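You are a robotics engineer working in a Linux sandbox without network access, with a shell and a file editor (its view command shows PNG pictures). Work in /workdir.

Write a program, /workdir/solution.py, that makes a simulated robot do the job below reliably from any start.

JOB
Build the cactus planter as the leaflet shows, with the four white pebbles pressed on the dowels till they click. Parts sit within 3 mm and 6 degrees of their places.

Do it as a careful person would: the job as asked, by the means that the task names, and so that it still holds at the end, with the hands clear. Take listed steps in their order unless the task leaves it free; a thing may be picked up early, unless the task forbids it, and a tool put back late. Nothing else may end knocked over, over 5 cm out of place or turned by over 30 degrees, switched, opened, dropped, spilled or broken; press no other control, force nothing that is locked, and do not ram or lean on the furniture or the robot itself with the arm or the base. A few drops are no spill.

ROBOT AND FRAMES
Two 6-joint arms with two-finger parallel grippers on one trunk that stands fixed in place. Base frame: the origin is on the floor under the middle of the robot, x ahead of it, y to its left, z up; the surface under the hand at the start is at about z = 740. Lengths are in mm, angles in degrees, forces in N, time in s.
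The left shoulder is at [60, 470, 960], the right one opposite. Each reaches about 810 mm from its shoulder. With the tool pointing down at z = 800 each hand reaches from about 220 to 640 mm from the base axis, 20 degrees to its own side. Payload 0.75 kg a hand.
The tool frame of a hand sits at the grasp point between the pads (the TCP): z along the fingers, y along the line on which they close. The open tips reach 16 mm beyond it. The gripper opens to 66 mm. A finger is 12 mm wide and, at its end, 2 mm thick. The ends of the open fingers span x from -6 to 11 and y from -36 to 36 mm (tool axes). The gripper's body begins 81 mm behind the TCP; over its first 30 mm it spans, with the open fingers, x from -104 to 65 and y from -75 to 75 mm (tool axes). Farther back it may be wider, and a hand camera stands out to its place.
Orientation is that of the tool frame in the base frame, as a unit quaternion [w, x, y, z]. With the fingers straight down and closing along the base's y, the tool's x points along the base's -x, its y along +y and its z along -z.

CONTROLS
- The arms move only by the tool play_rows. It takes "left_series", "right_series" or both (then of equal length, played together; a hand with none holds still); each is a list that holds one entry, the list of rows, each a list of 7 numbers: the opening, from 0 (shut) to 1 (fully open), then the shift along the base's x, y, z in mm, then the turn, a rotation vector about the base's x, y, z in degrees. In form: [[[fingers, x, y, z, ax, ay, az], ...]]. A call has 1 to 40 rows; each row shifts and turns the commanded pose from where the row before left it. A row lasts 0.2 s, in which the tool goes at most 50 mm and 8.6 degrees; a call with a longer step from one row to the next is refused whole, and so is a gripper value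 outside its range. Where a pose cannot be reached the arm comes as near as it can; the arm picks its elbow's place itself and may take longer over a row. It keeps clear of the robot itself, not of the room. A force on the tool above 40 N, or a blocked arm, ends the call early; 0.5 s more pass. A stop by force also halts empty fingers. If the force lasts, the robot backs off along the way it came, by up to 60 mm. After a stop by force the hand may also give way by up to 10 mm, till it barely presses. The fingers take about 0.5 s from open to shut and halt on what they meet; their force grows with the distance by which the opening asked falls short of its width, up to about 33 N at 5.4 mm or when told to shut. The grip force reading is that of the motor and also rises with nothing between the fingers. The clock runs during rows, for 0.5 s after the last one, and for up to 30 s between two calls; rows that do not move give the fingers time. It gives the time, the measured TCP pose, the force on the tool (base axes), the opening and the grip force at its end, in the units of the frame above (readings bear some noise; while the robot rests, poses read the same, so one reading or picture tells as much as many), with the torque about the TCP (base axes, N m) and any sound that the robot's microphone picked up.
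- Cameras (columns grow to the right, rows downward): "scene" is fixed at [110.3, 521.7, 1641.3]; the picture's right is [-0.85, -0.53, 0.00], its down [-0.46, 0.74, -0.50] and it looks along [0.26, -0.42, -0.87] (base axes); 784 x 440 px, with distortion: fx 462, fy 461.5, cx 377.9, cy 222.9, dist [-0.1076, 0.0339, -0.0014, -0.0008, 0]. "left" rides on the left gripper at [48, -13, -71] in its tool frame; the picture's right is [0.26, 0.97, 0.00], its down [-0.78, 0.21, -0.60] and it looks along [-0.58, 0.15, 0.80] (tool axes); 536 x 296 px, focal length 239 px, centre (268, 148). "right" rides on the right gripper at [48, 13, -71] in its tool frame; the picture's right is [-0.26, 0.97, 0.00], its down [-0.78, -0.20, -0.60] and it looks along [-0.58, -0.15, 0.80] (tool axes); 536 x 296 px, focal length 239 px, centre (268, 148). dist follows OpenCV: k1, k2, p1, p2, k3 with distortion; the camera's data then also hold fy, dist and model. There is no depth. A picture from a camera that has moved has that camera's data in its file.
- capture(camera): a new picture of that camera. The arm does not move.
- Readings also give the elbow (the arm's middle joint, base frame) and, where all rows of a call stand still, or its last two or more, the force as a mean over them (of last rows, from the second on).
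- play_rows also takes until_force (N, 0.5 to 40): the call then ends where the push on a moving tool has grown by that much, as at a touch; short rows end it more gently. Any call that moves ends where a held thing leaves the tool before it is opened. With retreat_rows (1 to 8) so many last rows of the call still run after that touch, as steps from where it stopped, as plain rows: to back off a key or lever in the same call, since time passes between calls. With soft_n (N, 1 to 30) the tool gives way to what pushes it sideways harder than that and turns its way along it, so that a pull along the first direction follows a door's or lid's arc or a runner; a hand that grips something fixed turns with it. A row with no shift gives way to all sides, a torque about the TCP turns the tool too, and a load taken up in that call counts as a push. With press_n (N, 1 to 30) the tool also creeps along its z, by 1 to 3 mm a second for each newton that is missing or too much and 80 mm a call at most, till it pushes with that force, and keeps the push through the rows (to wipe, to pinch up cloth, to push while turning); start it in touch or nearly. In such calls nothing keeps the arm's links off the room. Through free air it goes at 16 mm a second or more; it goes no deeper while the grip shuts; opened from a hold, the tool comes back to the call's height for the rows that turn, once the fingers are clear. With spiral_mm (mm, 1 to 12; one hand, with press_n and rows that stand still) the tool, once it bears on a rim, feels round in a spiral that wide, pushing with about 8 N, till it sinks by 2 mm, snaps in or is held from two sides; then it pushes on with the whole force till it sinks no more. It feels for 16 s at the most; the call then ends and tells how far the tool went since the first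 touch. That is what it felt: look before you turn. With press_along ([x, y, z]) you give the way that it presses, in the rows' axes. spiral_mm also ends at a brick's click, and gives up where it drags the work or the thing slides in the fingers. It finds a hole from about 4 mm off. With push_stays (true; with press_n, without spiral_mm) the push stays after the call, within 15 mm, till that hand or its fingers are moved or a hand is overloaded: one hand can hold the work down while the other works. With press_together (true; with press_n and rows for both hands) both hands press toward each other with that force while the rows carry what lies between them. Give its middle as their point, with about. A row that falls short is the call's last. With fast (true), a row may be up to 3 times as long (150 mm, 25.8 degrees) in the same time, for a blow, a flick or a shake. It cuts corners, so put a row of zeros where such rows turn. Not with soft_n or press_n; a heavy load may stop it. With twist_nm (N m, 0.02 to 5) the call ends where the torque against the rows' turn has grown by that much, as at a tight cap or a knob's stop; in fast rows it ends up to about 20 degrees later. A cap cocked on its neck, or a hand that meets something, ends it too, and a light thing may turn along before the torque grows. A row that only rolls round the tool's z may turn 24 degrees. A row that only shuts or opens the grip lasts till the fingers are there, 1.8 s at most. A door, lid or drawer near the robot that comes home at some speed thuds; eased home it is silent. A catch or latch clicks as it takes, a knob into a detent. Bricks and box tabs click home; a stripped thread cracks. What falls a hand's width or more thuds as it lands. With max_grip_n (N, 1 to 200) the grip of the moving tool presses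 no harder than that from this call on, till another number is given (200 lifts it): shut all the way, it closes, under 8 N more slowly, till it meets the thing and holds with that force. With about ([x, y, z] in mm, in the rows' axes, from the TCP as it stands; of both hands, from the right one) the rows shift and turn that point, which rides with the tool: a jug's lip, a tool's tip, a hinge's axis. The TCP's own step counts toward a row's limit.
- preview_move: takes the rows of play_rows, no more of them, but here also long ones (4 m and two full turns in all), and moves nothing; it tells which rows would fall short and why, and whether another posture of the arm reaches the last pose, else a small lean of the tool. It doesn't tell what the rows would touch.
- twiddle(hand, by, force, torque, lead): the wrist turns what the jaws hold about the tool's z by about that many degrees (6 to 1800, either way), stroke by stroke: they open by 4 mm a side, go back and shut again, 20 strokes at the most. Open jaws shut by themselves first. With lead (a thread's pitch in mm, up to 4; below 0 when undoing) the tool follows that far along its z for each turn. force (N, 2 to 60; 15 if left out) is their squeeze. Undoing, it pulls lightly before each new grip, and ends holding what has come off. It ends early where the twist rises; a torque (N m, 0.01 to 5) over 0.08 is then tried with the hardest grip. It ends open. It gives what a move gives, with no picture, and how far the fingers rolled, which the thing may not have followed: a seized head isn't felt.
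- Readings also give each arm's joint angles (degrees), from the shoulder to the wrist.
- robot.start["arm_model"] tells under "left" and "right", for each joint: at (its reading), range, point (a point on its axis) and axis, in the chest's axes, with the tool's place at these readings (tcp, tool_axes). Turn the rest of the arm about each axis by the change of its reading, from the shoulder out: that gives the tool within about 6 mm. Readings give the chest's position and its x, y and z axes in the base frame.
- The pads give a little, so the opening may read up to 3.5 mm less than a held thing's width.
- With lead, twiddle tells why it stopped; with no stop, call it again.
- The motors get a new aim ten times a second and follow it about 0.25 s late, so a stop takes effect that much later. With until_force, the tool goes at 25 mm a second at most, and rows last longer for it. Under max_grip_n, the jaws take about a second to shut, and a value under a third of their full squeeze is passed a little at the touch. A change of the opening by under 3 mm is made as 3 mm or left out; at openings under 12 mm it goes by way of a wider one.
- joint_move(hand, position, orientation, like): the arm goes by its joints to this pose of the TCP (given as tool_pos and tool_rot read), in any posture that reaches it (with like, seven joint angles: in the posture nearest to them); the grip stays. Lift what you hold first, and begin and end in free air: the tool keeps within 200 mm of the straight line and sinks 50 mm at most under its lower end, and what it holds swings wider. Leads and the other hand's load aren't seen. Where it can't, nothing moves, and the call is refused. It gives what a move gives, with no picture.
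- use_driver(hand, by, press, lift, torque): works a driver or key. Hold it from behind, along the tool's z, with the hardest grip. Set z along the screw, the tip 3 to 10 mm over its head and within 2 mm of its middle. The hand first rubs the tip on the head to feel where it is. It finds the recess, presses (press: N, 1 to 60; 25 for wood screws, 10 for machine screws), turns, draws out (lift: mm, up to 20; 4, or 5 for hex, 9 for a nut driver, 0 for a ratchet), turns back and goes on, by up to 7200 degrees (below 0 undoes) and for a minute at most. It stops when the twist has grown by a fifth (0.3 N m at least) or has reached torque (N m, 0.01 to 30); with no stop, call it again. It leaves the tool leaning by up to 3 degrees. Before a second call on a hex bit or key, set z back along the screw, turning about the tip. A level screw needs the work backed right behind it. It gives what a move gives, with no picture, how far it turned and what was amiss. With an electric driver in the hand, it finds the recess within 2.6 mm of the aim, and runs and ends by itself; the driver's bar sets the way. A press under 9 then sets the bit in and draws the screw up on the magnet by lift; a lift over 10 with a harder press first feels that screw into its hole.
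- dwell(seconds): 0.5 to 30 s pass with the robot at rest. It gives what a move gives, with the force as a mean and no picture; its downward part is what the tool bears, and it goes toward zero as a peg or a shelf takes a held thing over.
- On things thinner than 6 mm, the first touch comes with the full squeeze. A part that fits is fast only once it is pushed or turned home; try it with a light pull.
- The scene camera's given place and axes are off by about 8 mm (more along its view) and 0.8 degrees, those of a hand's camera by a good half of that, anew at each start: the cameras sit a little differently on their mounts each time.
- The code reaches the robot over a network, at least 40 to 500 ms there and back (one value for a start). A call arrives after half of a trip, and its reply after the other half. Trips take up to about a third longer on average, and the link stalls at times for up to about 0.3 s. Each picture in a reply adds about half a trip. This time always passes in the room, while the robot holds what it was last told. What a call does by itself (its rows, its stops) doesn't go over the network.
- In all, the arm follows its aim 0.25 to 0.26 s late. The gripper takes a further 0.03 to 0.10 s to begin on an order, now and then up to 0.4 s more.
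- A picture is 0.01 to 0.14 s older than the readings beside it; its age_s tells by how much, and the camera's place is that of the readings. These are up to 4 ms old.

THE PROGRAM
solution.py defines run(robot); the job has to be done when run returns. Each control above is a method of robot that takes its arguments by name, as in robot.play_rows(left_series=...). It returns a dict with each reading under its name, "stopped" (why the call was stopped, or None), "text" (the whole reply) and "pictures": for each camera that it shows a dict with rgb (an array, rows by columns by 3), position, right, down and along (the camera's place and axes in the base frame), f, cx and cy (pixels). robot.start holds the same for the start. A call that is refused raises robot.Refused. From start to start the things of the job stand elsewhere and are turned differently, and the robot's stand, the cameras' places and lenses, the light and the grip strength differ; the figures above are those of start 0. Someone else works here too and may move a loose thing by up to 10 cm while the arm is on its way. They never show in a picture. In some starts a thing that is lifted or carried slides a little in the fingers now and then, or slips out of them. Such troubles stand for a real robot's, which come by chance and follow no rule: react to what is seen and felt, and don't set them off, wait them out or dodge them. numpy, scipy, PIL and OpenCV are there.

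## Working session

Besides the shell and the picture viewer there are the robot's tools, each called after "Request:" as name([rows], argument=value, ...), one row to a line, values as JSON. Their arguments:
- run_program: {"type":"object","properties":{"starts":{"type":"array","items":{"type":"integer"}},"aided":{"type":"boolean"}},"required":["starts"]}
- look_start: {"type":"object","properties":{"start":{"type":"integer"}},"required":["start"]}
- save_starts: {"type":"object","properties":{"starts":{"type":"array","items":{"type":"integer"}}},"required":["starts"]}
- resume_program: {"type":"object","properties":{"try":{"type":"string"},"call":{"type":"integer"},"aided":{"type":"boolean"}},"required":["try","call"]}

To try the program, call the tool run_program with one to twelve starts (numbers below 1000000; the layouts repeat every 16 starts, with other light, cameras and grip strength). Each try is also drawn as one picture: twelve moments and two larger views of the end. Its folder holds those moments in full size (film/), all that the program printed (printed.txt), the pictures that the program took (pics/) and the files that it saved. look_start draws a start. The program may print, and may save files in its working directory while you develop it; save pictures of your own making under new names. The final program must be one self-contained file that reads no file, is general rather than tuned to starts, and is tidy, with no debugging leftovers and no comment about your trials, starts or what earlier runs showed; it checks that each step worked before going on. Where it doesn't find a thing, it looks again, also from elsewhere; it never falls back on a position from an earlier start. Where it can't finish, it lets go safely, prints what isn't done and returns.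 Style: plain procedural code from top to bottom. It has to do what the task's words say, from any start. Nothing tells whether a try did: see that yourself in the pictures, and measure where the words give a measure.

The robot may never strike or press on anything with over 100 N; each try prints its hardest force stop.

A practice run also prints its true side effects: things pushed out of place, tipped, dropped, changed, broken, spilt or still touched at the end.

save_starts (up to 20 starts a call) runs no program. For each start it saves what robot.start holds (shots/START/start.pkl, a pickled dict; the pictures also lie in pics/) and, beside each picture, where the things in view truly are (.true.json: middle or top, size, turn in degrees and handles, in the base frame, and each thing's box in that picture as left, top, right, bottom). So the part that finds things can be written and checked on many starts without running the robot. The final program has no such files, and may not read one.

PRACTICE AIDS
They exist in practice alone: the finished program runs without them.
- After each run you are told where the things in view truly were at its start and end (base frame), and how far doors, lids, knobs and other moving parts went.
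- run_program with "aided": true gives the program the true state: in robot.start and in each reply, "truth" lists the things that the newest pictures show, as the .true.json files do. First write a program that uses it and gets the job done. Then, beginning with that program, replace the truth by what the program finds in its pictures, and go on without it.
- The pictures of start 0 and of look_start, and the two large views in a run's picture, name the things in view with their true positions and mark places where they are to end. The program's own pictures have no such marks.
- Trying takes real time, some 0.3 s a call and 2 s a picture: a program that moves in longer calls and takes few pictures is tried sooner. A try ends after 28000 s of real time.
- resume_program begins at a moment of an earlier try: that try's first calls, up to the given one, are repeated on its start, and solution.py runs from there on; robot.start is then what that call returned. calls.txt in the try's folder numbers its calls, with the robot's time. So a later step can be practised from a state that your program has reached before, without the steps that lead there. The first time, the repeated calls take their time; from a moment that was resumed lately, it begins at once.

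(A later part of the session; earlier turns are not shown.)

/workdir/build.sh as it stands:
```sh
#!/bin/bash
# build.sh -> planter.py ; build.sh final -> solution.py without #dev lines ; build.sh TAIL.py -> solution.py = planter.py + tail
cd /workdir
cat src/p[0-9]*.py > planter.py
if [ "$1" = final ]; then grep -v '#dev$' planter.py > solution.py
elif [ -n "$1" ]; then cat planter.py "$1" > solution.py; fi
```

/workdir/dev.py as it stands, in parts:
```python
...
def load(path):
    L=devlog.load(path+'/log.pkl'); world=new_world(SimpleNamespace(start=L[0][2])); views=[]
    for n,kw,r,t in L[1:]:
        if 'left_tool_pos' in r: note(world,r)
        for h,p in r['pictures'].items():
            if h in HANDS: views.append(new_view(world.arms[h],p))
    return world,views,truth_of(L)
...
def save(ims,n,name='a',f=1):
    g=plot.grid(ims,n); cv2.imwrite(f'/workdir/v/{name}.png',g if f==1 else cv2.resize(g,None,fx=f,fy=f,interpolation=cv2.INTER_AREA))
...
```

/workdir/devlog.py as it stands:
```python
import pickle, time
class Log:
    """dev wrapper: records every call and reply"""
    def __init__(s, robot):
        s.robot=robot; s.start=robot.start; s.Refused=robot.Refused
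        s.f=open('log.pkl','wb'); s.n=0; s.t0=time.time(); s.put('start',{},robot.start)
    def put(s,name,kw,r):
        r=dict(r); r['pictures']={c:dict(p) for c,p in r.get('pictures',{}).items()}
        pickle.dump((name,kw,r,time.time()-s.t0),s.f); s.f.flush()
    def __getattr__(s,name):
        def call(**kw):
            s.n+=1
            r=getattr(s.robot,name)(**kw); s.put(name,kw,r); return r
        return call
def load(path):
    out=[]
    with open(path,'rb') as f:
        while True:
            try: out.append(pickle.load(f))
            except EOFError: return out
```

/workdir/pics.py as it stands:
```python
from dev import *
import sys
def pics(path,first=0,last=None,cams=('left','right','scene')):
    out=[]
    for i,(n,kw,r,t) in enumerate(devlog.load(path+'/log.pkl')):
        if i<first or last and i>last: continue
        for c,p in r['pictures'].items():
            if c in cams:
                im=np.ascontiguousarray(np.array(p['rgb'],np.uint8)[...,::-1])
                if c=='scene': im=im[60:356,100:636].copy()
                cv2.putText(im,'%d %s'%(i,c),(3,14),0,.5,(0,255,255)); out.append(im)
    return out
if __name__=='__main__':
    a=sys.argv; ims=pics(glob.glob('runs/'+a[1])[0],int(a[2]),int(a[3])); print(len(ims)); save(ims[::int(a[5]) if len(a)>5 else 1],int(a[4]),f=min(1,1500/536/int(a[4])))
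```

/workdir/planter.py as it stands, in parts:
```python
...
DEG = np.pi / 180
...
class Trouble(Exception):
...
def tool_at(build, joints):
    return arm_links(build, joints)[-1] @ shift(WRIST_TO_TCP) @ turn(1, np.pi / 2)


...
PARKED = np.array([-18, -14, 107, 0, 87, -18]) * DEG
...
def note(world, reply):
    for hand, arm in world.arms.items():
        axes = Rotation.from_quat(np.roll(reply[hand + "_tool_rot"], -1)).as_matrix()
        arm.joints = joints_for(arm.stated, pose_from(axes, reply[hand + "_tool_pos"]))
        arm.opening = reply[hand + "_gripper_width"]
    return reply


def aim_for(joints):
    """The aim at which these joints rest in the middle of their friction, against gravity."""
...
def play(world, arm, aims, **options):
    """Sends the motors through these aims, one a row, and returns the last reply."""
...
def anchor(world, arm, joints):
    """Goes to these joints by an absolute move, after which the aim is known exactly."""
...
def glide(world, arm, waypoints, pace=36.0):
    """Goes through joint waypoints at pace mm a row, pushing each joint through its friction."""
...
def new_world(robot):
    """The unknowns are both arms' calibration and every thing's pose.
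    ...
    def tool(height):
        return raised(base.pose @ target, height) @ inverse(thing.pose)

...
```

```bash
cd /workdir && python - <<'E'
import pickle,numpy as np
for s in (40,41,42,43):
    o=pickle.load(open(f'runs/011_start{s}/out.pkl','rb'))
    for tag in dict.fromkeys(x[0] for x in o):
        q=np.array([x[2] for x in o if x[0]==tag]); t=[x[1] for x in o if x[0]==tag]
        print(s,tag.ljust(6),'j4',' '.join('%5.2f'%v for v in q[:,4]-q[:,4].mean()),'| sd',q.std(0).round(2),'dt %.1f'%np.diff(t).mean())
print()
for s,tags in ((40,('z0.05','z1.6','z3.2')),(41,('r0.4','zz0.05')),(42,('j0.4','k0.3'))):
    o=pickle.load(open(f'runs/013_start{s}/out.pkl','rb'))
    for tag in tags:
        q=np.array([x[2] for x in o if x[0]==tag])-[45,45,36,4,85,-11]
        for j in (1,2,4): print(tag.ljust(6),'j%d'%j,' '.join('%5.2f'%v for v in q[:,j]))
E
```

```text
40 shake  j4  0.39  0.15  0.34  0.56  0.35 -0.17  0.17  0.50  0.00 -0.30 -0.55 -0.52  0.02 -0.37 -0.58 | sd [0.05 0.11 0.39 0.11 0.38 0.09] dt 9.7
40 tiny   j4  0.06  0.10 -0.06 -0.07 -0.05 -0.02  0.04 -0.15 -0.05 -0.03  0.04  0.06  0.08  0.05 | sd [0.01 0.05 0.1  0.02 0.07 0.03] dt 1.2
40 roll   j4  0.28 -0.19 -0.17  0.14 -0.27 -0.22  0.26 -0.23  0.00  0.31  0.01 -0.44  0.15  0.36 | sd [0.02 0.04 0.2  0.1  0.25 0.66] dt 1.2
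40 z2     j4  0.47  0.27  0.44 -0.01  0.11 -0.03  0.19  0.09  0.36 -0.03 -0.11 -0.59 -0.57 -0.59 | sd [0.02 0.04 0.35 0.04 0.35 0.05] dt 1.2
40 z2x8   j4 -0.01  0.01  0.08  0.17  0.03 -0.02 -0.08 -0.12  0.10 -0.13 -0.19 -0.19  0.14  0.21 | sd [0.03 0.06 0.1  0.04 0.12 0.04] dt 2.4
40 z20    j4 -1.94  1.49 -1.87  1.51 -1.50  1.73 -1.58  1.61 -1.49  2.09 -1.77  1.66 -1.76  1.83 | sd [0.02 0.06 1.32 0.04 1.71 0.05] dt 1.2
41 shake  j4 -0.22 -0.31 -0.35  0.15 -0.28  0.14  0.13  0.09  0.05 -0.01  0.02  0.22  0.13  0.28 -0.04 | sd [0.04 0.08 0.17 0.09 0.19 0.06] dt 10.9
41 tiny   j4 -0.03 -0.01  0.01  0.06  0.09 -0.05 -0.05 -0.03 -0.03 -0.02 -0.00  0.01  0.03  0.01 | sd [0.02 0.07 0.04 0.03 0.04 0.02] dt 1.4
41 roll   j4  0.06  0.01  0.12 -0.21 -0.17 -0.07 -0.13 -0.31  0.41  0.11  0.22 -0.04  0.28 -0.28 | sd [0.03 0.06 0.07 0.08 0.21 0.77] dt 1.4
41 z2     j4  0.13  0.03  0.01 -0.14  0.01  0.03  0.02  0.04  0.03 -0.17  0.07 -0.02  0.19 -0.22 | sd [0.02 0.05 0.06 0.04 0.11 0.09] dt 1.4
41 z2x8   j4  0.01 -0.08  0.08 -0.21  0.06 -0.08 -0.04 -0.03  0.11  0.12  0.13 -0.03 -0.02 -0.03 | sd [0.02 0.05 0.05 0.05 0.09 0.06] dt 2.6
41 z20    j4 -1.28  1.69 -1.29  1.49 -1.62  1.50 -1.70  1.15 -1.41  1.47 -1.44  1.43 -1.59  1.60 | sd [0.02 0.12 0.57 0.04 1.48 0.04] dt 1.4
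42 shake  j4  0.00 | sd [0. 0. 0. 0. 0. 0.] dt nan
42 jm     j4  0.07  0.06  0.08  0.08  0.10  0.12  0.14 -0.05 -0.03 -0.21 -0.18 -0.16 | sd [0.03 0.15 0.17 0.03 0.12 0.03] dt 2.2
42 until  j4 -2.03  1.45 -2.07  1.59 -1.32  1.83 -1.43  1.80 -1.59  1.57 -1.62  1.83 | sd [0.02 0.06 1.31 0.05 1.69 0.03] dt 1.5
42 soft   j4 -1.72  1.71 -1.69  1.59 -1.63  1.49 -1.56  1.82 -1.67  1.67 -1.72  1.71 | sd [0.02 0.05 1.3  0.05 1.67 0.04] dt 1.5
42 press  j4  0.93 -0.68  0.87 -1.08  0.91 -0.81  0.96 -0.93  0.80 -0.80  0.85 -1.03 | sd [0.02 0.07 0.63 0.04 0.89 0.03] dt 1.6
43 shake  j4  0.00 | sd [0. 0. 0. 0. 0. 0.] dt nan
43 jm     j4 -0.15 -0.00  0.01  0.01  0.01  0.00  0.02  0.00  0.02  0.03  0.02  0.04 | sd [0.01 0.03 0.03 0.01 0.05 0.01] dt 2.0
43 until  j4 -1.57  1.22 -1.22  1.62 -1.39  1.59 -1.52  1.53 -1.65  1.39 -1.63  1.63 | sd [0.03 0.05 0.52 0.08 1.5  0.05] dt 1.5
43 soft   j4 -1.56  1.55 -1.56  1.58 -1.58  1.51 -1.47  1.52 -1.51  1.51 -1.49  1.51 | sd [0.03 0.05 0.58 0.05 1.53 0.04] dt 1.5
43 press  j4  0.59 -0.56  0.54 -0.70  0.65 -0.66  0.69 -0.63  0.64 -0.51  0.56 -0.61 | sd [0.02 0.08 0.06 0.05 0.61 0.03] dt 1.4

z0.05  j1 -0.28 -0.46 -0.42 -0.39 -0.28 -0.35 -0.35 -0.39 -0.35 -0.36 -0.37 -0.37 -0.38 -0.38
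z0.05  j2  0.17  0.48  0.39 -0.27 -0.51 -0.34 -0.34 -0.25 -0.31 -0.27 -0.24 -0.24 -0.21 -0.21
z0.05  j4  0.35  0.07  0.12  0.50  0.63  0.30  0.30  0.25  0.28  0.25  0.23  0.23  0.20  0.20
z1.6   j1 -0.24 -0.17 -0.31 -0.30 -0.00 -0.17 -0.31 -0.23 -0.14 -0.19 -0.26 -0.25 -0.21 -0.26
z1.6   j2 -0.13 -0.28 -0.58 -0.48 -0.84 -0.47 -0.24 -0.28 -0.68 -0.63 -0.49 -0.31 -0.83 -0.66
z1.6   j4  0.28  0.36  0.66  0.20  0.61  0.27  0.45  0.14  0.74  0.45  0.62  0.22  0.94  0.44
z3.2   j1 -0.16 -0.19 -0.24 -0.19  0.12  0.11  0.02  0.08  0.02  0.10 -0.08  0.12  0.03  0.07
z3.2   j2 -1.41 -0.58 -1.43 -1.19 -2.16 -1.21 -0.94 -0.99 -1.45 -1.02 -0.63 -1.04 -1.61 -1.45
z3.2   j4  1.20  0.29  1.12  0.54  1.59  0.73  0.68  0.54  1.35  0.54  0.69  0.69  1.36  0.79
r0.4   j1 -0.09 -0.39 -0.35 -0.35 -0.42 -0.42 -0.36 -0.30 -0.33 -0.33 -0.34 -0.34 -0.34 -0.34
r0.4   j2 -0.71 -0.12 -0.18 -0.21 -0.09 -0.09 -0.17 -0.29 -0.23 -0.23 -0.20 -0.20 -0.20 -0.20
r0.4   j4  0.93  0.16  0.19  0.21  0.05  0.05  0.08  0.13  0.11  0.11  0.08  0.08  0.08  0.08
zz0.05 j1 -0.35 -0.36 -0.25 -0.28 -0.26 -0.14 -0.15 -0.29 -0.07 -0.30 -0.18 -0.03 -0.17 -0.32
zz0.05 j2 -0.16  0.01 -0.33 -0.25 -0.29 -0.53 -0.72 -0.23 -0.65 -0.20 -0.66 -0.97 -0.69 -0.27
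zz0.05 j4  0.13 -0.10  0.36  0.08  0.33  0.44  0.64  0.05  0.49  0.14  0.62  0.78  0.53  0.01
j0.4   j1 -0.31 -0.37 -0.45 -0.47 -0.24 -0.43 -0.47 -0.50 -0.39 -0.33 -0.30 -0.34 -0.36 -0.30
j0.4   j2 -0.56 -0.69 -0.37 -0.46 -0.52 -0.35  0.23 -0.32  0.47  0.35 -0.34 -0.26  0.48  0.35
j0.4   j4  1.00  0.39  0.38  0.48  0.31  0.55  0.01  0.37 -0.05  0.00  0.88  0.37 -0.24 -0.05
k0.3   j1 -0.12 -0.08 -0.28 -0.30 -0.25 -0.17 -0.17 -0.35 -0.35 -0.23 -0.27 -0.28 -0.12 -0.15
k0.3   j2 -0.28 -0.36  0.06  0.08 -0.13 -0.29 -0.26  0.25  0.25  0.00  0.07 -0.58 -0.92 -1.01
k0.3   j4 -0.04  0.21 -0.14  0.11  0.04  0.09  0.06 -0.24 -0.24  0.11 -0.02  0.41  0.60  0.70<stdin>:6: RuntimeWarning: Mean of empty slice.
numpy/_core/_methods.py:144: RuntimeWarning: invalid value encountered in scalar divide
  ret = ret.dtype.type(ret / rcount)
```

```bash
cd /workdir && cat > tail_exp.py <<'E'

def run(robot):
    import sys,pickle; sys.path.insert(0,'/workdir'); import devlog
    robot=devlog.Log(robot)
    world=new_world(robot); arm=world.arms['right']; out=[]
    mode=int(__import__('os').getcwd()[-1])
    for a in world.arms.values():
        anchor(world,a,a.joints-np.array([0,5,0,0,0,0])*DEG); glide(world,a,[PARKED])
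    q=np.array([45,42,36,4,85,-11] if mode<2 else [45,25,70,4,70,-11])*DEG
    glide(world,arm,[q]); play(world,arm,[aim_for(q)]*2)
    def rec(tag,r): out.append((tag,r['time'],arm.joints/DEG,arm.aim/DEG,r['right_joint angles']))
    def jm(aim):
        arm.aim=aim; tool=tool_at(arm.stated,aim)
        return note(world, world.robot.joint_move(hand=arm.hand, position=tool[:3, 3].tolist(),orientation=np.roll(Rotation.from_matrix(tool[:3, :3]).as_quat(), 1).tolist(),like=np.insert(arm.aim / DEG, 2, 0).tolist()))
    go=jm if mode%2==0 else (lambda aim: play(world,arm,[aim]*2))
    for s in (.2,.4,.8):
        for k in range(12): rec(f'j{s}',go(arm.aim+np.array([0,0,0,0,s*DEG*(-1)**k,0])))
    for k in range(12): rec('j3',go(arm.aim+np.array([0,0,0,.4*DEG*(-1)**k,0,0])))
    for k in range(16): rec('down',go(arm.aim+np.array([0,1,0,0,-1,0])*.25*DEG))
    for k in range(16): rec('up',go(arm.aim-np.array([0,1,0,0,-1,0])*.25*DEG))
    pickle.dump(out,open('out.pkl','wb'))
E
./build.sh tail_exp.py; cat > t3.py <<'E'
import pickle,numpy as np,sys
for s in (40,41,42,43):
    o=pickle.load(open(f'runs/{sys.argv[1]}_start{s}/out.pkl','rb'))
    print(s,'dt',np.diff([x[1] for x in o]).mean().round(1))
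    for tag in dict.fromkeys(x[0] for x in o):
        q=np.array([x[2] for x in o if x[0]==tag]); a=np.array([x[3] for x in o if x[0]==tag])
        for j in {'j3':(3,),'down':(1,2,4),'up':(4,)}.get(tag,(4,)):
            v=q[:,j]-(a[:,j] if tag in('down','up') else a[:,j].mean())
            print(tag.ljust(6),'j%d'%j,' '.join('%5.2f'%v for v in v))
E
```

```text
(no output)
```

Request:
run_program(starts=[40,41,42,43], aided=true)

```text
start 40: the program ran to its end; ended at 82 s after 86 calls; force stops 0; side effects: none; picture: runs/014_start40/film.png
truly, at the start (base frame, mm): planter base middle [560.0, -17.0, 774.0], turned -73.0 degrees; long slat middle [482.0, 158.0, 754.0], turned 8.0 degrees; long slat middle [475.0, 209.0, 754.0], turned 8.0 degrees; long slat middle [460.0, 312.0, 754.0], turned 8.0 degrees; long slat middle [453.0, 364.0, 754.0], turned 8.0 degrees; short slat middle [374.0, 55.0, 746.0], turned -26.0 degrees; short slat middle [484.0, 510.0, 746.0], turned -151.0 degrees; gravel bed middle [457.0, -275.0, 774.0], turned -90.0 degrees; round pebble cactus middle [563.0, -342.0, 773.0], turned -7.0 degrees; tall pebble cactus middle [337.0, -361.0, 775.0], turned -113.0 degrees; flat pebble cactus middle [592.0, -277.0, 771.0], turned -126.0 degrees; pebble finial middle [364.0, -23.0, 750.0], turned -42.0 degrees; pebble finial middle [621.0, -174.0, 750.0], turned 74.0 degrees; pebble finial middle [377.0, -506.0, 750.0], turned -91.0 degrees; pebble finial middle [446.0, -464.0, 750.0], turned -45.0 degrees; slat board middle [467.0, 261.0, 744.0], turned -82.0 degrees
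truly, at the end (base frame, mm): planter base middle [560.0, -17.0, 774.0], turned -73.0 degrees; long slat middle [482.0, 158.0, 754.0], turned 8.0 degrees; long slat middle [475.0, 209.0, 754.0], turned 8.0 degrees; long slat middle [460.0, 312.0, 754.0], turned 8.0 degrees; long slat middle [453.0, 364.0, 754.0], turned 8.0 degrees; short slat middle [374.0, 55.0, 746.0], turned -26.0 degrees; short slat middle [484.0, 510.0, 746.0], turned -151.0 degrees; gravel bed middle [457.0, -275.0, 774.0], turned -90.0 degrees; round pebble cactus middle [563.0, -342.0, 773.0], turned -7.0 degrees; tall pebble cactus middle [337.0, -361.0, 775.0], turned -113.0 degrees; flat pebble cactus middle [592.0, -277.0, 771.0], turned -126.0 degrees; pebble finial middle [364.0, -23.0, 750.0], turned -42.0 degrees; pebble finial middle [621.0, -174.0, 750.0], turned 74.0 degrees; pebble finial middle [377.0, -506.0, 750.0], turned -91.0 degrees; pebble finial middle [446.0, -464.0, 750.0], turned -45.0 degrees; cactus board middle [460.0, -275.0, 753.0], turned -90.0 degrees

start 41: the program ran to its end; ended at 114 s after 86 calls; force stops 0; side effects: none; picture: runs/014_start41/film.png
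truly, at the start (base frame, mm): planter base middle [464.0, -14.0, 774.0], turned 70.0 degrees; long slat middle [459.0, 167.0, 754.0], turned -2.0 degrees; long slat middle [460.0, 219.0, 754.0], turned -2.0 degrees; long slat middle [463.0, 323.0, 754.0], turned -2.0 degrees; long slat middle [498.0, 382.0, 754.0], turned 4.0 degrees; short slat middle [337.0, -11.0, 746.0], turned -103.0 degrees; short slat middle [390.0, 278.0, 754.0], turned 3.0 degrees; gravel bed middle [456.0, -275.0, 774.0], turned -90.0 degrees; round pebble cactus middle [304.0, -415.0, 765.0], turned 84.0 degrees; tall pebble cactus middle [609.0, -73.0, 775.0], turned -44.0 degrees; flat pebble cactus middle [396.0, -206.0, 779.0], turned 9.0 degrees; pebble finial middle [678.0, -349.0, 750.0], turned -54.0 degrees; pebble finial middle [311.0, -217.0, 750.0], turned -39.0 degrees; pebble finial middle [309.0, -346.0, 750.0], turned -157.0 degrees; pebble finial middle [353.0, -437.0, 750.0], turned 20.0 degrees; slat board middle [462.0, 271.0, 744.0], turned -92.0 degrees
truly, at the end (base frame, mm): planter base middle [464.0, -14.0, 774.0], turned 70.0 degrees; long slat middle [459.0, 167.0, 754.0], turned -2.0 degrees; long slat middle [460.0, 219.0, 754.0], turned -2.0 degrees; long slat middle [463.0, 323.0, 754.0], turned -2.0 degrees; long slat middle [498.0, 382.0, 754.0], turned 4.0 degrees; short slat middle [337.0, -11.0, 746.0], turned -103.0 degrees; short slat middle [390.0, 278.0, 754.0], turned 3.0 degrees; gravel bed middle [456.0, -275.0, 774.0], turned -90.0 degrees; round pebble cactus middle [304.0, -415.0, 765.0], turned 84.0 degrees; tall pebble cactus middle [609.0, -73.0, 775.0], turned -44.0 degrees; flat pebble cactus middle [396.0, -206.0, 779.0],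 turned 9.0 degrees; pebble finial middle [678.0, -349.0, 750.0], turned -54.0 degrees; pebble finial middle [311.0, -217.0, 750.0], turned -39.0 degrees; pebble finial middle [309.0, -346.0, 750.0], turned -157.0 degrees; pebble finial middle [353.0, -437.0, 750.0], turned 20.0 degrees; cactus board middle [459.0, -275.0, 753.0], turned -90.0 degrees

start 42: the program ran to its end; ended at 91 s after 86 calls; force stops 0; side effects: none; picture: runs/014_start42/film.png
truly, at the start (base frame, mm): planter base middle [522.0, -24.0, 774.0], turned -91.0 degrees; long slat middle [469.0, 135.0, 754.0], turned 0.0 degrees; long slat middle [463.0, 223.0, 754.0], turned 173.0 degrees; long slat middle [471.0, 291.0, 754.0], turned 0.0 degrees; long slat middle [439.0, 358.0, 754.0], turned -167.0 degrees; short slat middle [394.0, 67.0, 746.0], turned 167.0 degrees; short slat middle [638.0, 110.0, 746.0], turned 83.0 degrees; gravel bed middle [483.0, -282.0, 774.0], turned -95.0 degrees; round pebble cactus middle [566.0, -435.0, 765.0], turned 179.0 degrees; tall pebble cactus middle [330.0, -342.0, 775.0], turned 16.0 degrees; flat pebble cactus middle [300.0, -258.0, 771.0], turned 36.0 degrees; pebble finial middle [628.0, -70.0, 750.0], turned 140.0 degrees; pebble finial middle [342.0, -72.0, 750.0], turned -11.0 degrees; pebble finial middle [534.0, -147.0, 751.0], turned 9.0 degrees; pebble finial middle [435.0, -10.0, 750.0], turned 178.0 degrees; slat board middle [470.0, 239.0, 744.0], turned -90.0 degrees
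truly, at the end (base frame, mm): planter base middle [522.0, -24.0, 774.0], turned -91.0 degrees; long slat middle [469.0, 135.0, 754.0], turned 0.0 degrees; long slat middle [463.0, 223.0, 754.0], turned 173.0 degrees; long slat middle [471.0, 291.0, 754.0], turned 0.0 degrees; long slat middle [439.0, 358.0, 754.0], turned -167.0 degrees; short slat middle [394.0, 67.0, 746.0], turned 167.0 degrees; short slat middle [638.0, 110.0, 746.0], turned 83.0 degrees; gravel bed middle [483.0, -282.0, 774.0], turned -95.0 degrees; round pebble cactus middle [566.0, -435.0, 765.0], turned 179.0 degrees; tall pebble cactus middle [330.0, -342.0, 775.0], turned 16.0 degrees; flat pebble cactus middle [300.0, -258.0, 771.0], turned 36.0 degrees; pebble finial middle [628.0, -70.0, 750.0], turned 140.0 degrees; pebble finial middle [342.0, -72.0, 750.0], turned -11.0 degrees; pebble finial middle [534.0, -147.0, 751.0], turned 9.0 degrees; pebble finial middle [435.0, -10.0, 750.0], turned 178.0 degrees; cactus board middle [486.0, -282.0, 753.0], turned -95.0 degrees

start 43: the program ran to its end; ended at 100 s after 86 calls; force stops 0; side effects: none; picture: runs/014_start43/film.png
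truly, at the start (base frame, mm): planter base middle [562.0, -104.0, 774.0], turned 0.0 degrees; long slat middle [447.0, 68.0, 754.0], turned -2.0 degrees; long slat middle [448.0, 120.0, 754.0], turned -2.0 degrees; long slat middle [452.0, 224.0, 754.0], turned -2.0 degrees; long slat middle [454.0, 276.0, 754.0], turned -2.0 degrees; short slat middle [654.0, 82.0, 746.0], turned 114.0 degrees; short slat middle [425.0, -163.0, 746.0], turned -98.0 degrees; gravel bed middle [462.0, -317.0, 774.0], turned -94.0 degrees; round pebble cactus middle [382.0, -539.0, 765.0], turned 4.0 degrees; tall pebble cactus middle [418.0, -12.0, 775.0], turned 97.0 degrees; flat pebble cactus middle [292.0, -346.0, 771.0], turned 175.0 degrees; pebble finial middle [606.0, -295.0, 750.0], turned 60.0 degrees; pebble finial middle [351.0, -30.0, 750.0], turned -143.0 degrees; pebble finial middle [296.0, -402.0, 750.0], turned -176.0 degrees; pebble finial middle [626.0, -518.0, 750.0], turned -69.0 degrees; cactus board middle [439.0, -364.0, 753.0], turned -86.0 degrees
truly, at the end (base frame, mm): planter base middle [562.0, -104.0, 774.0], turned 0.0 degrees; long slat middle [447.0, 68.0, 754.0], turned -2.0 degrees; long slat middle [448.0, 120.0, 754.0], turned -2.0 degrees; long slat middle [452.0, 224.0, 754.0], turned -2.0 degrees; long slat middle [454.0, 276.0, 754.0], turned -2.0 degrees; short slat middle [654.0, 82.0, 746.0], turned 114.0 degrees; short slat middle [425.0, -163.0, 746.0], turned -98.0 degrees; gravel bed middle [462.0, -317.0, 774.0], turned -94.0 degrees; round pebble cactus middle [382.0, -539.0, 765.0], turned 4.0 degrees; tall pebble cactus middle [418.0, -12.0, 775.0], turned 97.0 degrees; flat pebble cactus middle [292.0, -346.0, 771.0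], turned 175.0 degrees; pebble finial middle [606.0, -295.0, 750.0], turned 60.0 degrees; pebble finial middle [351.0, -30.0, 750.0], turned -143.0 degrees; pebble finial middle [296.0, -402.0, 750.0], turned -176.0 degrees; pebble finial middle [626.0, -518.0, 750.0], turned -69.0 degrees; slat board middle [450.0, 172.0, 744.0], turned -92.0 degrees
```

```bash
cd /workdir && python t3.py 014
```

```text
40 dt 0.8
j0.2   j4  0.43  0.68  0.72 -0.29 -0.37 -0.40 -0.42 -0.42 -0.45 -0.47 -0.21 -0.23
j0.4   j4  0.46  0.24 -0.12  0.21 -0.04  0.16  0.07  0.33 -0.29  0.24 -0.23  0.70
j0.8   j4 -0.34 -0.06  0.17 -0.22  0.51 -0.63  0.41 -0.35  0.03  0.40  0.44 -0.41
j3     j3 -0.03  0.05  0.00  0.01  0.00  0.01  0.01  0.01  0.00  0.00  0.00  0.09
down   j1  0.80  0.51  0.76  0.56  0.89  0.53  0.48  0.51  0.69  0.58  0.50  0.33  0.48  0.55  0.52  0.59
down   j2  0.53  0.67  0.28  0.22  0.17  0.41  0.49  0.46  0.69  0.50  0.29  0.70  0.44  0.28  0.65  0.56
down   j4  0.14  0.16  0.55  0.33  0.66  0.17  0.14  0.14  0.22  0.25  0.29  0.04  0.26  0.23  0.23  0.25
up     j4 -0.33  0.04 -0.20  0.14  0.29  0.04  0.13  0.24 -0.04  0.16 -0.14 -0.31  0.20  0.14 -0.04 -0.08
41 dt 1.2
j0.2   j4  0.54  0.98  0.05  0.10  0.13  0.13  0.03  0.37  0.01  0.15 -0.05  0.28
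j0.4   j4  0.50  0.25  0.75  0.11  0.29  0.37  0.10  0.53  0.11  0.75  0.40  0.26
j0.8   j4  1.21 -0.17  0.91  0.38 -0.00 -0.22  0.13 -0.24  0.55 -0.93  0.75  0.18
j3     j3 -0.11 -0.11 -0.11 -0.10 -0.10 -0.11 -0.11 -0.16 -0.11 -0.11 -0.08 -0.07
down   j1  1.13  0.78  0.58  0.68  1.10  0.76  0.46  0.98  0.73  0.76  1.01  0.88  0.90  0.89  0.77  0.90
down   j2  0.61  0.78  0.67  0.57 -0.09  0.09  0.27 -0.20 -0.13 -0.20 -0.15 -0.08  0.13 -0.13 -0.21 -0.11
down   j4  0.36  0.19  0.26  0.38  0.74  0.65  0.31  0.85  0.67  0.82  0.91  0.84  0.30  0.68  0.54  0.39
up     j4  0.29  0.25  0.31  0.42  0.06  0.38  0.13  0.32  0.30  0.36  0.05  0.44  0.08 -0.05 -0.14  0.11
42 dt 0.9
j0.2   j4  0.11  0.08  0.09  0.08  0.07  0.07  0.04  0.21  0.01  0.00  0.03  0.20
j0.4   j4  0.01 -0.00  0.02  0.02  0.01  0.01 -0.01 -0.10 -0.08 -0.07 -0.05 -0.04
j0.8   j4  0.51 -0.36  0.13 -0.18  0.41 -0.41  0.06 -0.11  0.48 -0.13  0.65 -0.24
j3     j3 -0.13 -0.13 -0.13 -0.13 -0.13 -0.00 -0.00 -0.00 -0.01 -0.01 -0.00 -0.00
down   j1  0.81  0.59  0.41  0.32  0.42  0.38  0.40  0.43  0.34  0.35  0.33  0.35  0.23  0.30  0.48  0.33
down   j2  0.62  0.59  0.50  0.73  0.52  0.68  0.46  0.55  0.71  0.63  0.57  0.63  0.73  0.78  0.60  0.73
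down   j4  0.18  0.21  0.21  0.08  0.20  0.08  0.27  0.16  0.09  0.15  0.24  0.16 -0.04  0.06  0.19 -0.01
up     j4 -0.04  0.02 -0.09 -0.26 -0.20 -0.04 -0.11 -0.09 -0.15 -0.02 -0.02 -0.06 -0.06 -0.06 -0.01 -0.11
43 dt 1.1
j0.2   j4 -0.01 -0.02 -0.03 -0.04 -0.04 -0.04 -0.04  0.13  0.15  0.18  0.03  0.21
j0.4   j4 -0.07 -0.07 -0.06 -0.05 -0.07 -0.07 -0.18 -0.20 -0.34 -0.12 -0.07 -0.06
j0.8   j4  0.02 -0.10  0.10 -0.17  0.08 -0.25  0.65 -0.32  0.35 -0.09  0.54 -0.81
j3     j3 -0.02 -0.13 -0.18 -0.19 -0.19 -0.09 -0.09 -0.18 -0.09 -0.09 -0.09 -0.09
down   j1  0.93  0.61  0.32  0.56  0.31  0.26  0.39  0.63  0.59  0.56  0.65  0.38  0.39  0.55  0.53  0.59
down   j2  0.59  0.73  0.84  0.62  0.76  0.71  0.76  0.73  0.71  0.73  0.55  0.64  0.70  0.81  0.58  0.72
down   j4  0.12  0.05  0.01  0.13 -0.01  0.06  0.15  0.17  0.23  0.23  0.21  0.15  0.23  0.07  0.32  0.26
up     j4  0.15  0.34  0.05  0.38  0.18  0.21  0.04  0.10 -0.07  0.09 -0.09  0.10 -0.01 -0.11  0.06  0.01
```

```bash
cd /workdir && python - <<'E'
s=open('tail_exp.py').read()
a=s.index("    go=jm"); b=s.index("    pickle.dump")
s=s[:a]+"""    go=lambda aim: play(world,arm,[aim]*2)
    for tag,d in (('j4',[0,0,0,0,.1,0]),('j3',[0,0,0,.1,0,0]),('j2',[0,0,-.1,0,0,0]),('j5',[0,0,0,0,0,.1])):
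        for k in range(26): rec(tag,go(arm.aim+np.array(d)*DEG))
"""+s[b:]
s=s.replace("mode<2","mode<1")
open('tail_exp.py','w').write(s)
E
./build.sh tail_exp.py; cat > t3.py <<'E'
import pickle,numpy as np,sys
for s in (40,41):
    o=pickle.load(open(f'runs/{sys.argv[1]}_start{s}/out.pkl','rb'))
    print(s,'dt',np.diff([x[1] for x in o]).mean().round(1))
    for tag in dict.fromkeys(x[0] for x in o):
        q=np.array([x[2] for x in o if x[0]==tag]); a=np.array([x[3] for x in o if x[0]==tag])
        for j in {'j3':(0,3,4,5),'j5':(4,5)}.get(tag,(1,2,4)):
            print(tag.ljust(3),'j%d'%j,' '.join('%4d'%round(100*v) for v in q[:,j]-a[0,j]))
E
```

```text
(no output)
```

Request:
run_program(starts=[40,41], aided=true)

```text
start 40: the program ran to its end; ended at 122 s after 110 calls; force stops 0; side effects: none; picture: runs/015_start40/film.png
truly, at the start (base frame, mm): planter base middle [560.0, -17.0, 774.0], turned -73.0 degrees; long slat middle [482.0, 158.0, 754.0], turned 8.0 degrees; long slat middle [475.0, 209.0, 754.0], turned 8.0 degrees; long slat middle [460.0, 312.0, 754.0], turned 8.0 degrees; long slat middle [453.0, 364.0, 754.0], turned 8.0 degrees; short slat middle [374.0, 55.0, 746.0], turned -26.0 degrees; short slat middle [484.0, 510.0, 746.0], turned -151.0 degrees; gravel bed middle [457.0, -275.0, 774.0], turned -90.0 degrees; round pebble cactus middle [563.0, -342.0, 773.0], turned -7.0 degrees; tall pebble cactus middle [337.0, -361.0, 775.0], turned -113.0 degrees; flat pebble cactus middle [592.0, -277.0, 771.0], turned -126.0 degrees; pebble finial middle [364.0, -23.0, 750.0], turned -42.0 degrees; pebble finial middle [621.0, -174.0, 750.0], turned 74.0 degrees; pebble finial middle [377.0, -506.0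, 750.0], turned -91.0 degrees; pebble finial middle [446.0, -464.0, 750.0], turned -45.0 degrees; slat board middle [467.0, 261.0, 744.0], turned -82.0 degrees
truly, at the end (base frame, mm): planter base middle [560.0, -17.0, 774.0], turned -73.0 degrees; long slat middle [482.0, 158.0, 754.0], turned 8.0 degrees; long slat middle [475.0, 209.0, 754.0], turned 8.0 degrees; long slat middle [460.0, 312.0, 754.0], turned 8.0 degrees; long slat middle [453.0, 364.0, 754.0], turned 8.0 degrees; short slat middle [374.0, 55.0, 746.0], turned -26.0 degrees; short slat middle [484.0, 510.0, 746.0], turned -151.0 degrees; gravel bed middle [457.0, -275.0, 774.0], turned -90.0 degrees; round pebble cactus middle [563.0, -342.0, 773.0], turned -7.0 degrees; tall pebble cactus middle [337.0, -361.0, 775.0], turned -113.0 degrees; flat pebble cactus middle [592.0, -277.0, 771.0], turned -126.0 degrees; pebble finial middle [364.0, -23.0, 750.0], turned -42.0 degrees; pebble finial middle [621.0, -174.0, 750.0], turned 74.0 degrees; pebble finial middle [377.0, -506.0, 750.0], turned -91.0 degrees; pebble finial middle [446.0, -464.0, 750.0], turned -45.0 degrees; cactus board middle [460.0, -275.0, 753.0], turned -90.0 degrees

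start 41: the program ran to its end; ended at 143 s after 110 calls; force stops 0; side effects: none; picture: runs/015_start41/film.png
truly, at the start (base frame, mm): planter base middle [464.0, -14.0, 774.0], turned 70.0 degrees; long slat middle [459.0, 167.0, 754.0], turned -2.0 degrees; long slat middle [460.0, 219.0, 754.0], turned -2.0 degrees; long slat middle [463.0, 323.0, 754.0], turned -2.0 degrees; long slat middle [498.0, 382.0, 754.0], turned 4.0 degrees; short slat middle [337.0, -11.0, 746.0], turned -103.0 degrees; short slat middle [390.0, 278.0, 754.0], turned 3.0 degrees; gravel bed middle [456.0, -275.0, 774.0], turned -90.0 degrees; round pebble cactus middle [304.0, -415.0, 765.0], turned 84.0 degrees; tall pebble cactus middle [609.0, -73.0, 775.0], turned -44.0 degrees; flat pebble cactus middle [396.0, -206.0, 779.0], turned 9.0 degrees; pebble finial middle [678.0, -349.0, 750.0], turned -54.0 degrees; pebble finial middle [311.0, -217.0, 750.0], turned -39.0 degrees; pebble finial middle [309.0, -346.0, 750.0], turned -157.0 degrees; pebble finial middle [353.0, -437.0, 750.0], turned 20.0 degrees; slat board middle [462.0, 271.0, 744.0], turned -92.0 degrees
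truly, at the end (base frame, mm): planter base middle [464.0, -14.0, 774.0], turned 70.0 degrees; long slat middle [459.0, 167.0, 754.0], turned -2.0 degrees; long slat middle [460.0, 219.0, 754.0], turned -2.0 degrees; long slat middle [463.0, 323.0, 754.0], turned -2.0 degrees; long slat middle [498.0, 382.0, 754.0], turned 4.0 degrees; short slat middle [337.0, -11.0, 746.0], turned -103.0 degrees; short slat middle [390.0, 278.0, 754.0], turned 3.0 degrees; gravel bed middle [456.0, -275.0, 774.0], turned -90.0 degrees; round pebble cactus middle [304.0, -415.0, 765.0], turned 84.0 degrees; tall pebble cactus middle [609.0, -73.0, 775.0], turned -44.0 degrees; flat pebble cactus middle [396.0, -206.0, 779.0], turned 9.0 degrees; pebble finial middle [678.0, -349.0, 750.0], turned -54.0 degrees; pebble finial middle [311.0, -217.0, 750.0], turned -39.0 degrees; pebble finial middle [309.0, -346.0, 750.0], turned -157.0 degrees; pebble finial middle [353.0, -437.0, 750.0], turned 20.0 degrees; cactus board middle [459.0, -275.0, 753.0], turned -90.0 degrees
```

```bash
cd /workdir && python t3.py 015
```

```text
40 dt 1.0
j4  j1  156  117  133  133  137  119  114  118  111  115  123  130  127  115  118  141  139  139  142  150  163  153  147  156  157  160
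j4  j2   57   86   51   51   41  130  118  109   39   30   15   57   44   67   62   61   63   63  -62  -73   45   58  -36  -55  -59  -65
j4  j4    4   23   44   44   50    5   34   39  115  120  113  136  142  106  109  122  122  122  271  247  200  202  298  309  312  314
j3  j0    4    3    1    1    1    3   -1    4    4    4    4   -2    1   -1    1    1    0    0   -3    0    1   -3   -3    1    1    3
j3  j3   -7   18   22   22   22   42   54   39   39   92   92  105  101  108  162  162  166  166  163  166  172  225  225  212  212  212
j3  j4   30   42   30   35   38   89   83   80   80    9   -6   16  -15  -21  -13  -15    6   14   -2   17   26    0    2   21   24   32
j3  j5   -7   -5   -8   -7   -8    0   -3    0    0   -1   -3   -6   -6   -9  -13  -13  -13  -11  -15  -11    2  -16  -15   -5   -5   -3
j2  j1  134  136  139  138  144  140  126  140  134  133  125  127  125  106  115  109  107  117  120  110  105  111   93   91   77   70
j2  j2  159  152  142  132  113  117  141  105  112   82   75   67    2  -28  -48   33   35   72   33   -5  -41  -55  -23   77   92   55
j2  j4  -72  -67  -59  -26  -12  -60  -70  -23  -38  -18  -40  -35   11   23   34  -64  -64 -111  -88  -42  -22  -14  -42 -151 -153 -121
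j5  j4 -110 -104  -93  -32  -47  -39  -33  -51  -48  -70  -65  -68  -65  -70 -108 -108  -74 -146 -143 -140 -134  -47  -68  -27  -21  -15
j5  j5  -11  -25  -24    7    6    8    4   17   17   26   31   31   32  104  100  100  106  133  134  134  135  171  164  193  193  193
41 dt 1.2
j4  j1  144  145  146  142  149  150  148  144  136  132  132  129  130  129  135  126  128  131  130  131  126  126  126  127  127  125
j4  j2   41   37   37   41   30   26   29   40   54   59   59   66   62   65   46   58   48   40   33   27   39   34   34   30   25   26
j4  j4   -3    0   30   30   44   51   50   44   56   58   58   73   80   79  105  176  183  189  196  200  180  247  225  228  280  270
j3  j0    5    8    8    8    8    7    7    6    5    5    7    8    7    7    6    7    5    5    4    4   12    5    4    4    3    3
j3  j3   -9   -6   -6   -6   32   32   32   44   44   44  104  101  101  101  101  101  137  137  140  140  190  206  206  206  218  218
j3  j4   24   36   40   40   14   11    7    0   -1   -3   42   26   27   27   28   31  -17  -19   -4   -7   -6    5    3   -1   -7   -7
j3  j5   -2    1    1    1    3    2    2   -2   -3   -3    4    6    5    5    4    5   -1   -1    4    3   11    2    1    0   -4   -4
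j2  j1  132  130  129  124  132  131  129  139  133  139  143  143  138  138  147  150  136  136  145  146  140  138  140  142  142  137
j2  j2   28   23    4   14   -3   -3  -19  -84  -75  -95 -106 -108 -100 -102 -136 -143 -117 -118 -137 -143 -155 -154 -165 -179 -207 -195
j2  j4   26   43   32   13   45    9   27   71   54   59   70   10    0    1   49   53  -22  -20   15   19   40   30   37   48   51    9
j5  j4   12   14  -13   -4   -4   -7   14   16   -2   -2    0    2    3   35   35  -30   -5  -12  -13  -15  -11    0    2    0    3   28
j5  j5  -31  -31  -35  -44  -44  -45   42   42   35   35   35   35   34   57   64  134  125  152  152  152  158  167  167  167  167  193
```

```bash
cd /workdir && df -h . | tail -1; du -sh runs; python - <<'E'
import pics,glob
from dev import *
ims=pics.pics('runs/012_start46',63,381,cams=('left','right'))
print(len(ims))
sel=[0,1,2,3,5,7,8, 11,12,14,19,20, 23,24,26,28,29, 32,33,35,-2]
save([ims[i] for i in sel],3)
E
```

```text
/dev/vda        252G  2.5G   79G   4% /
1.1G	runs
48
```

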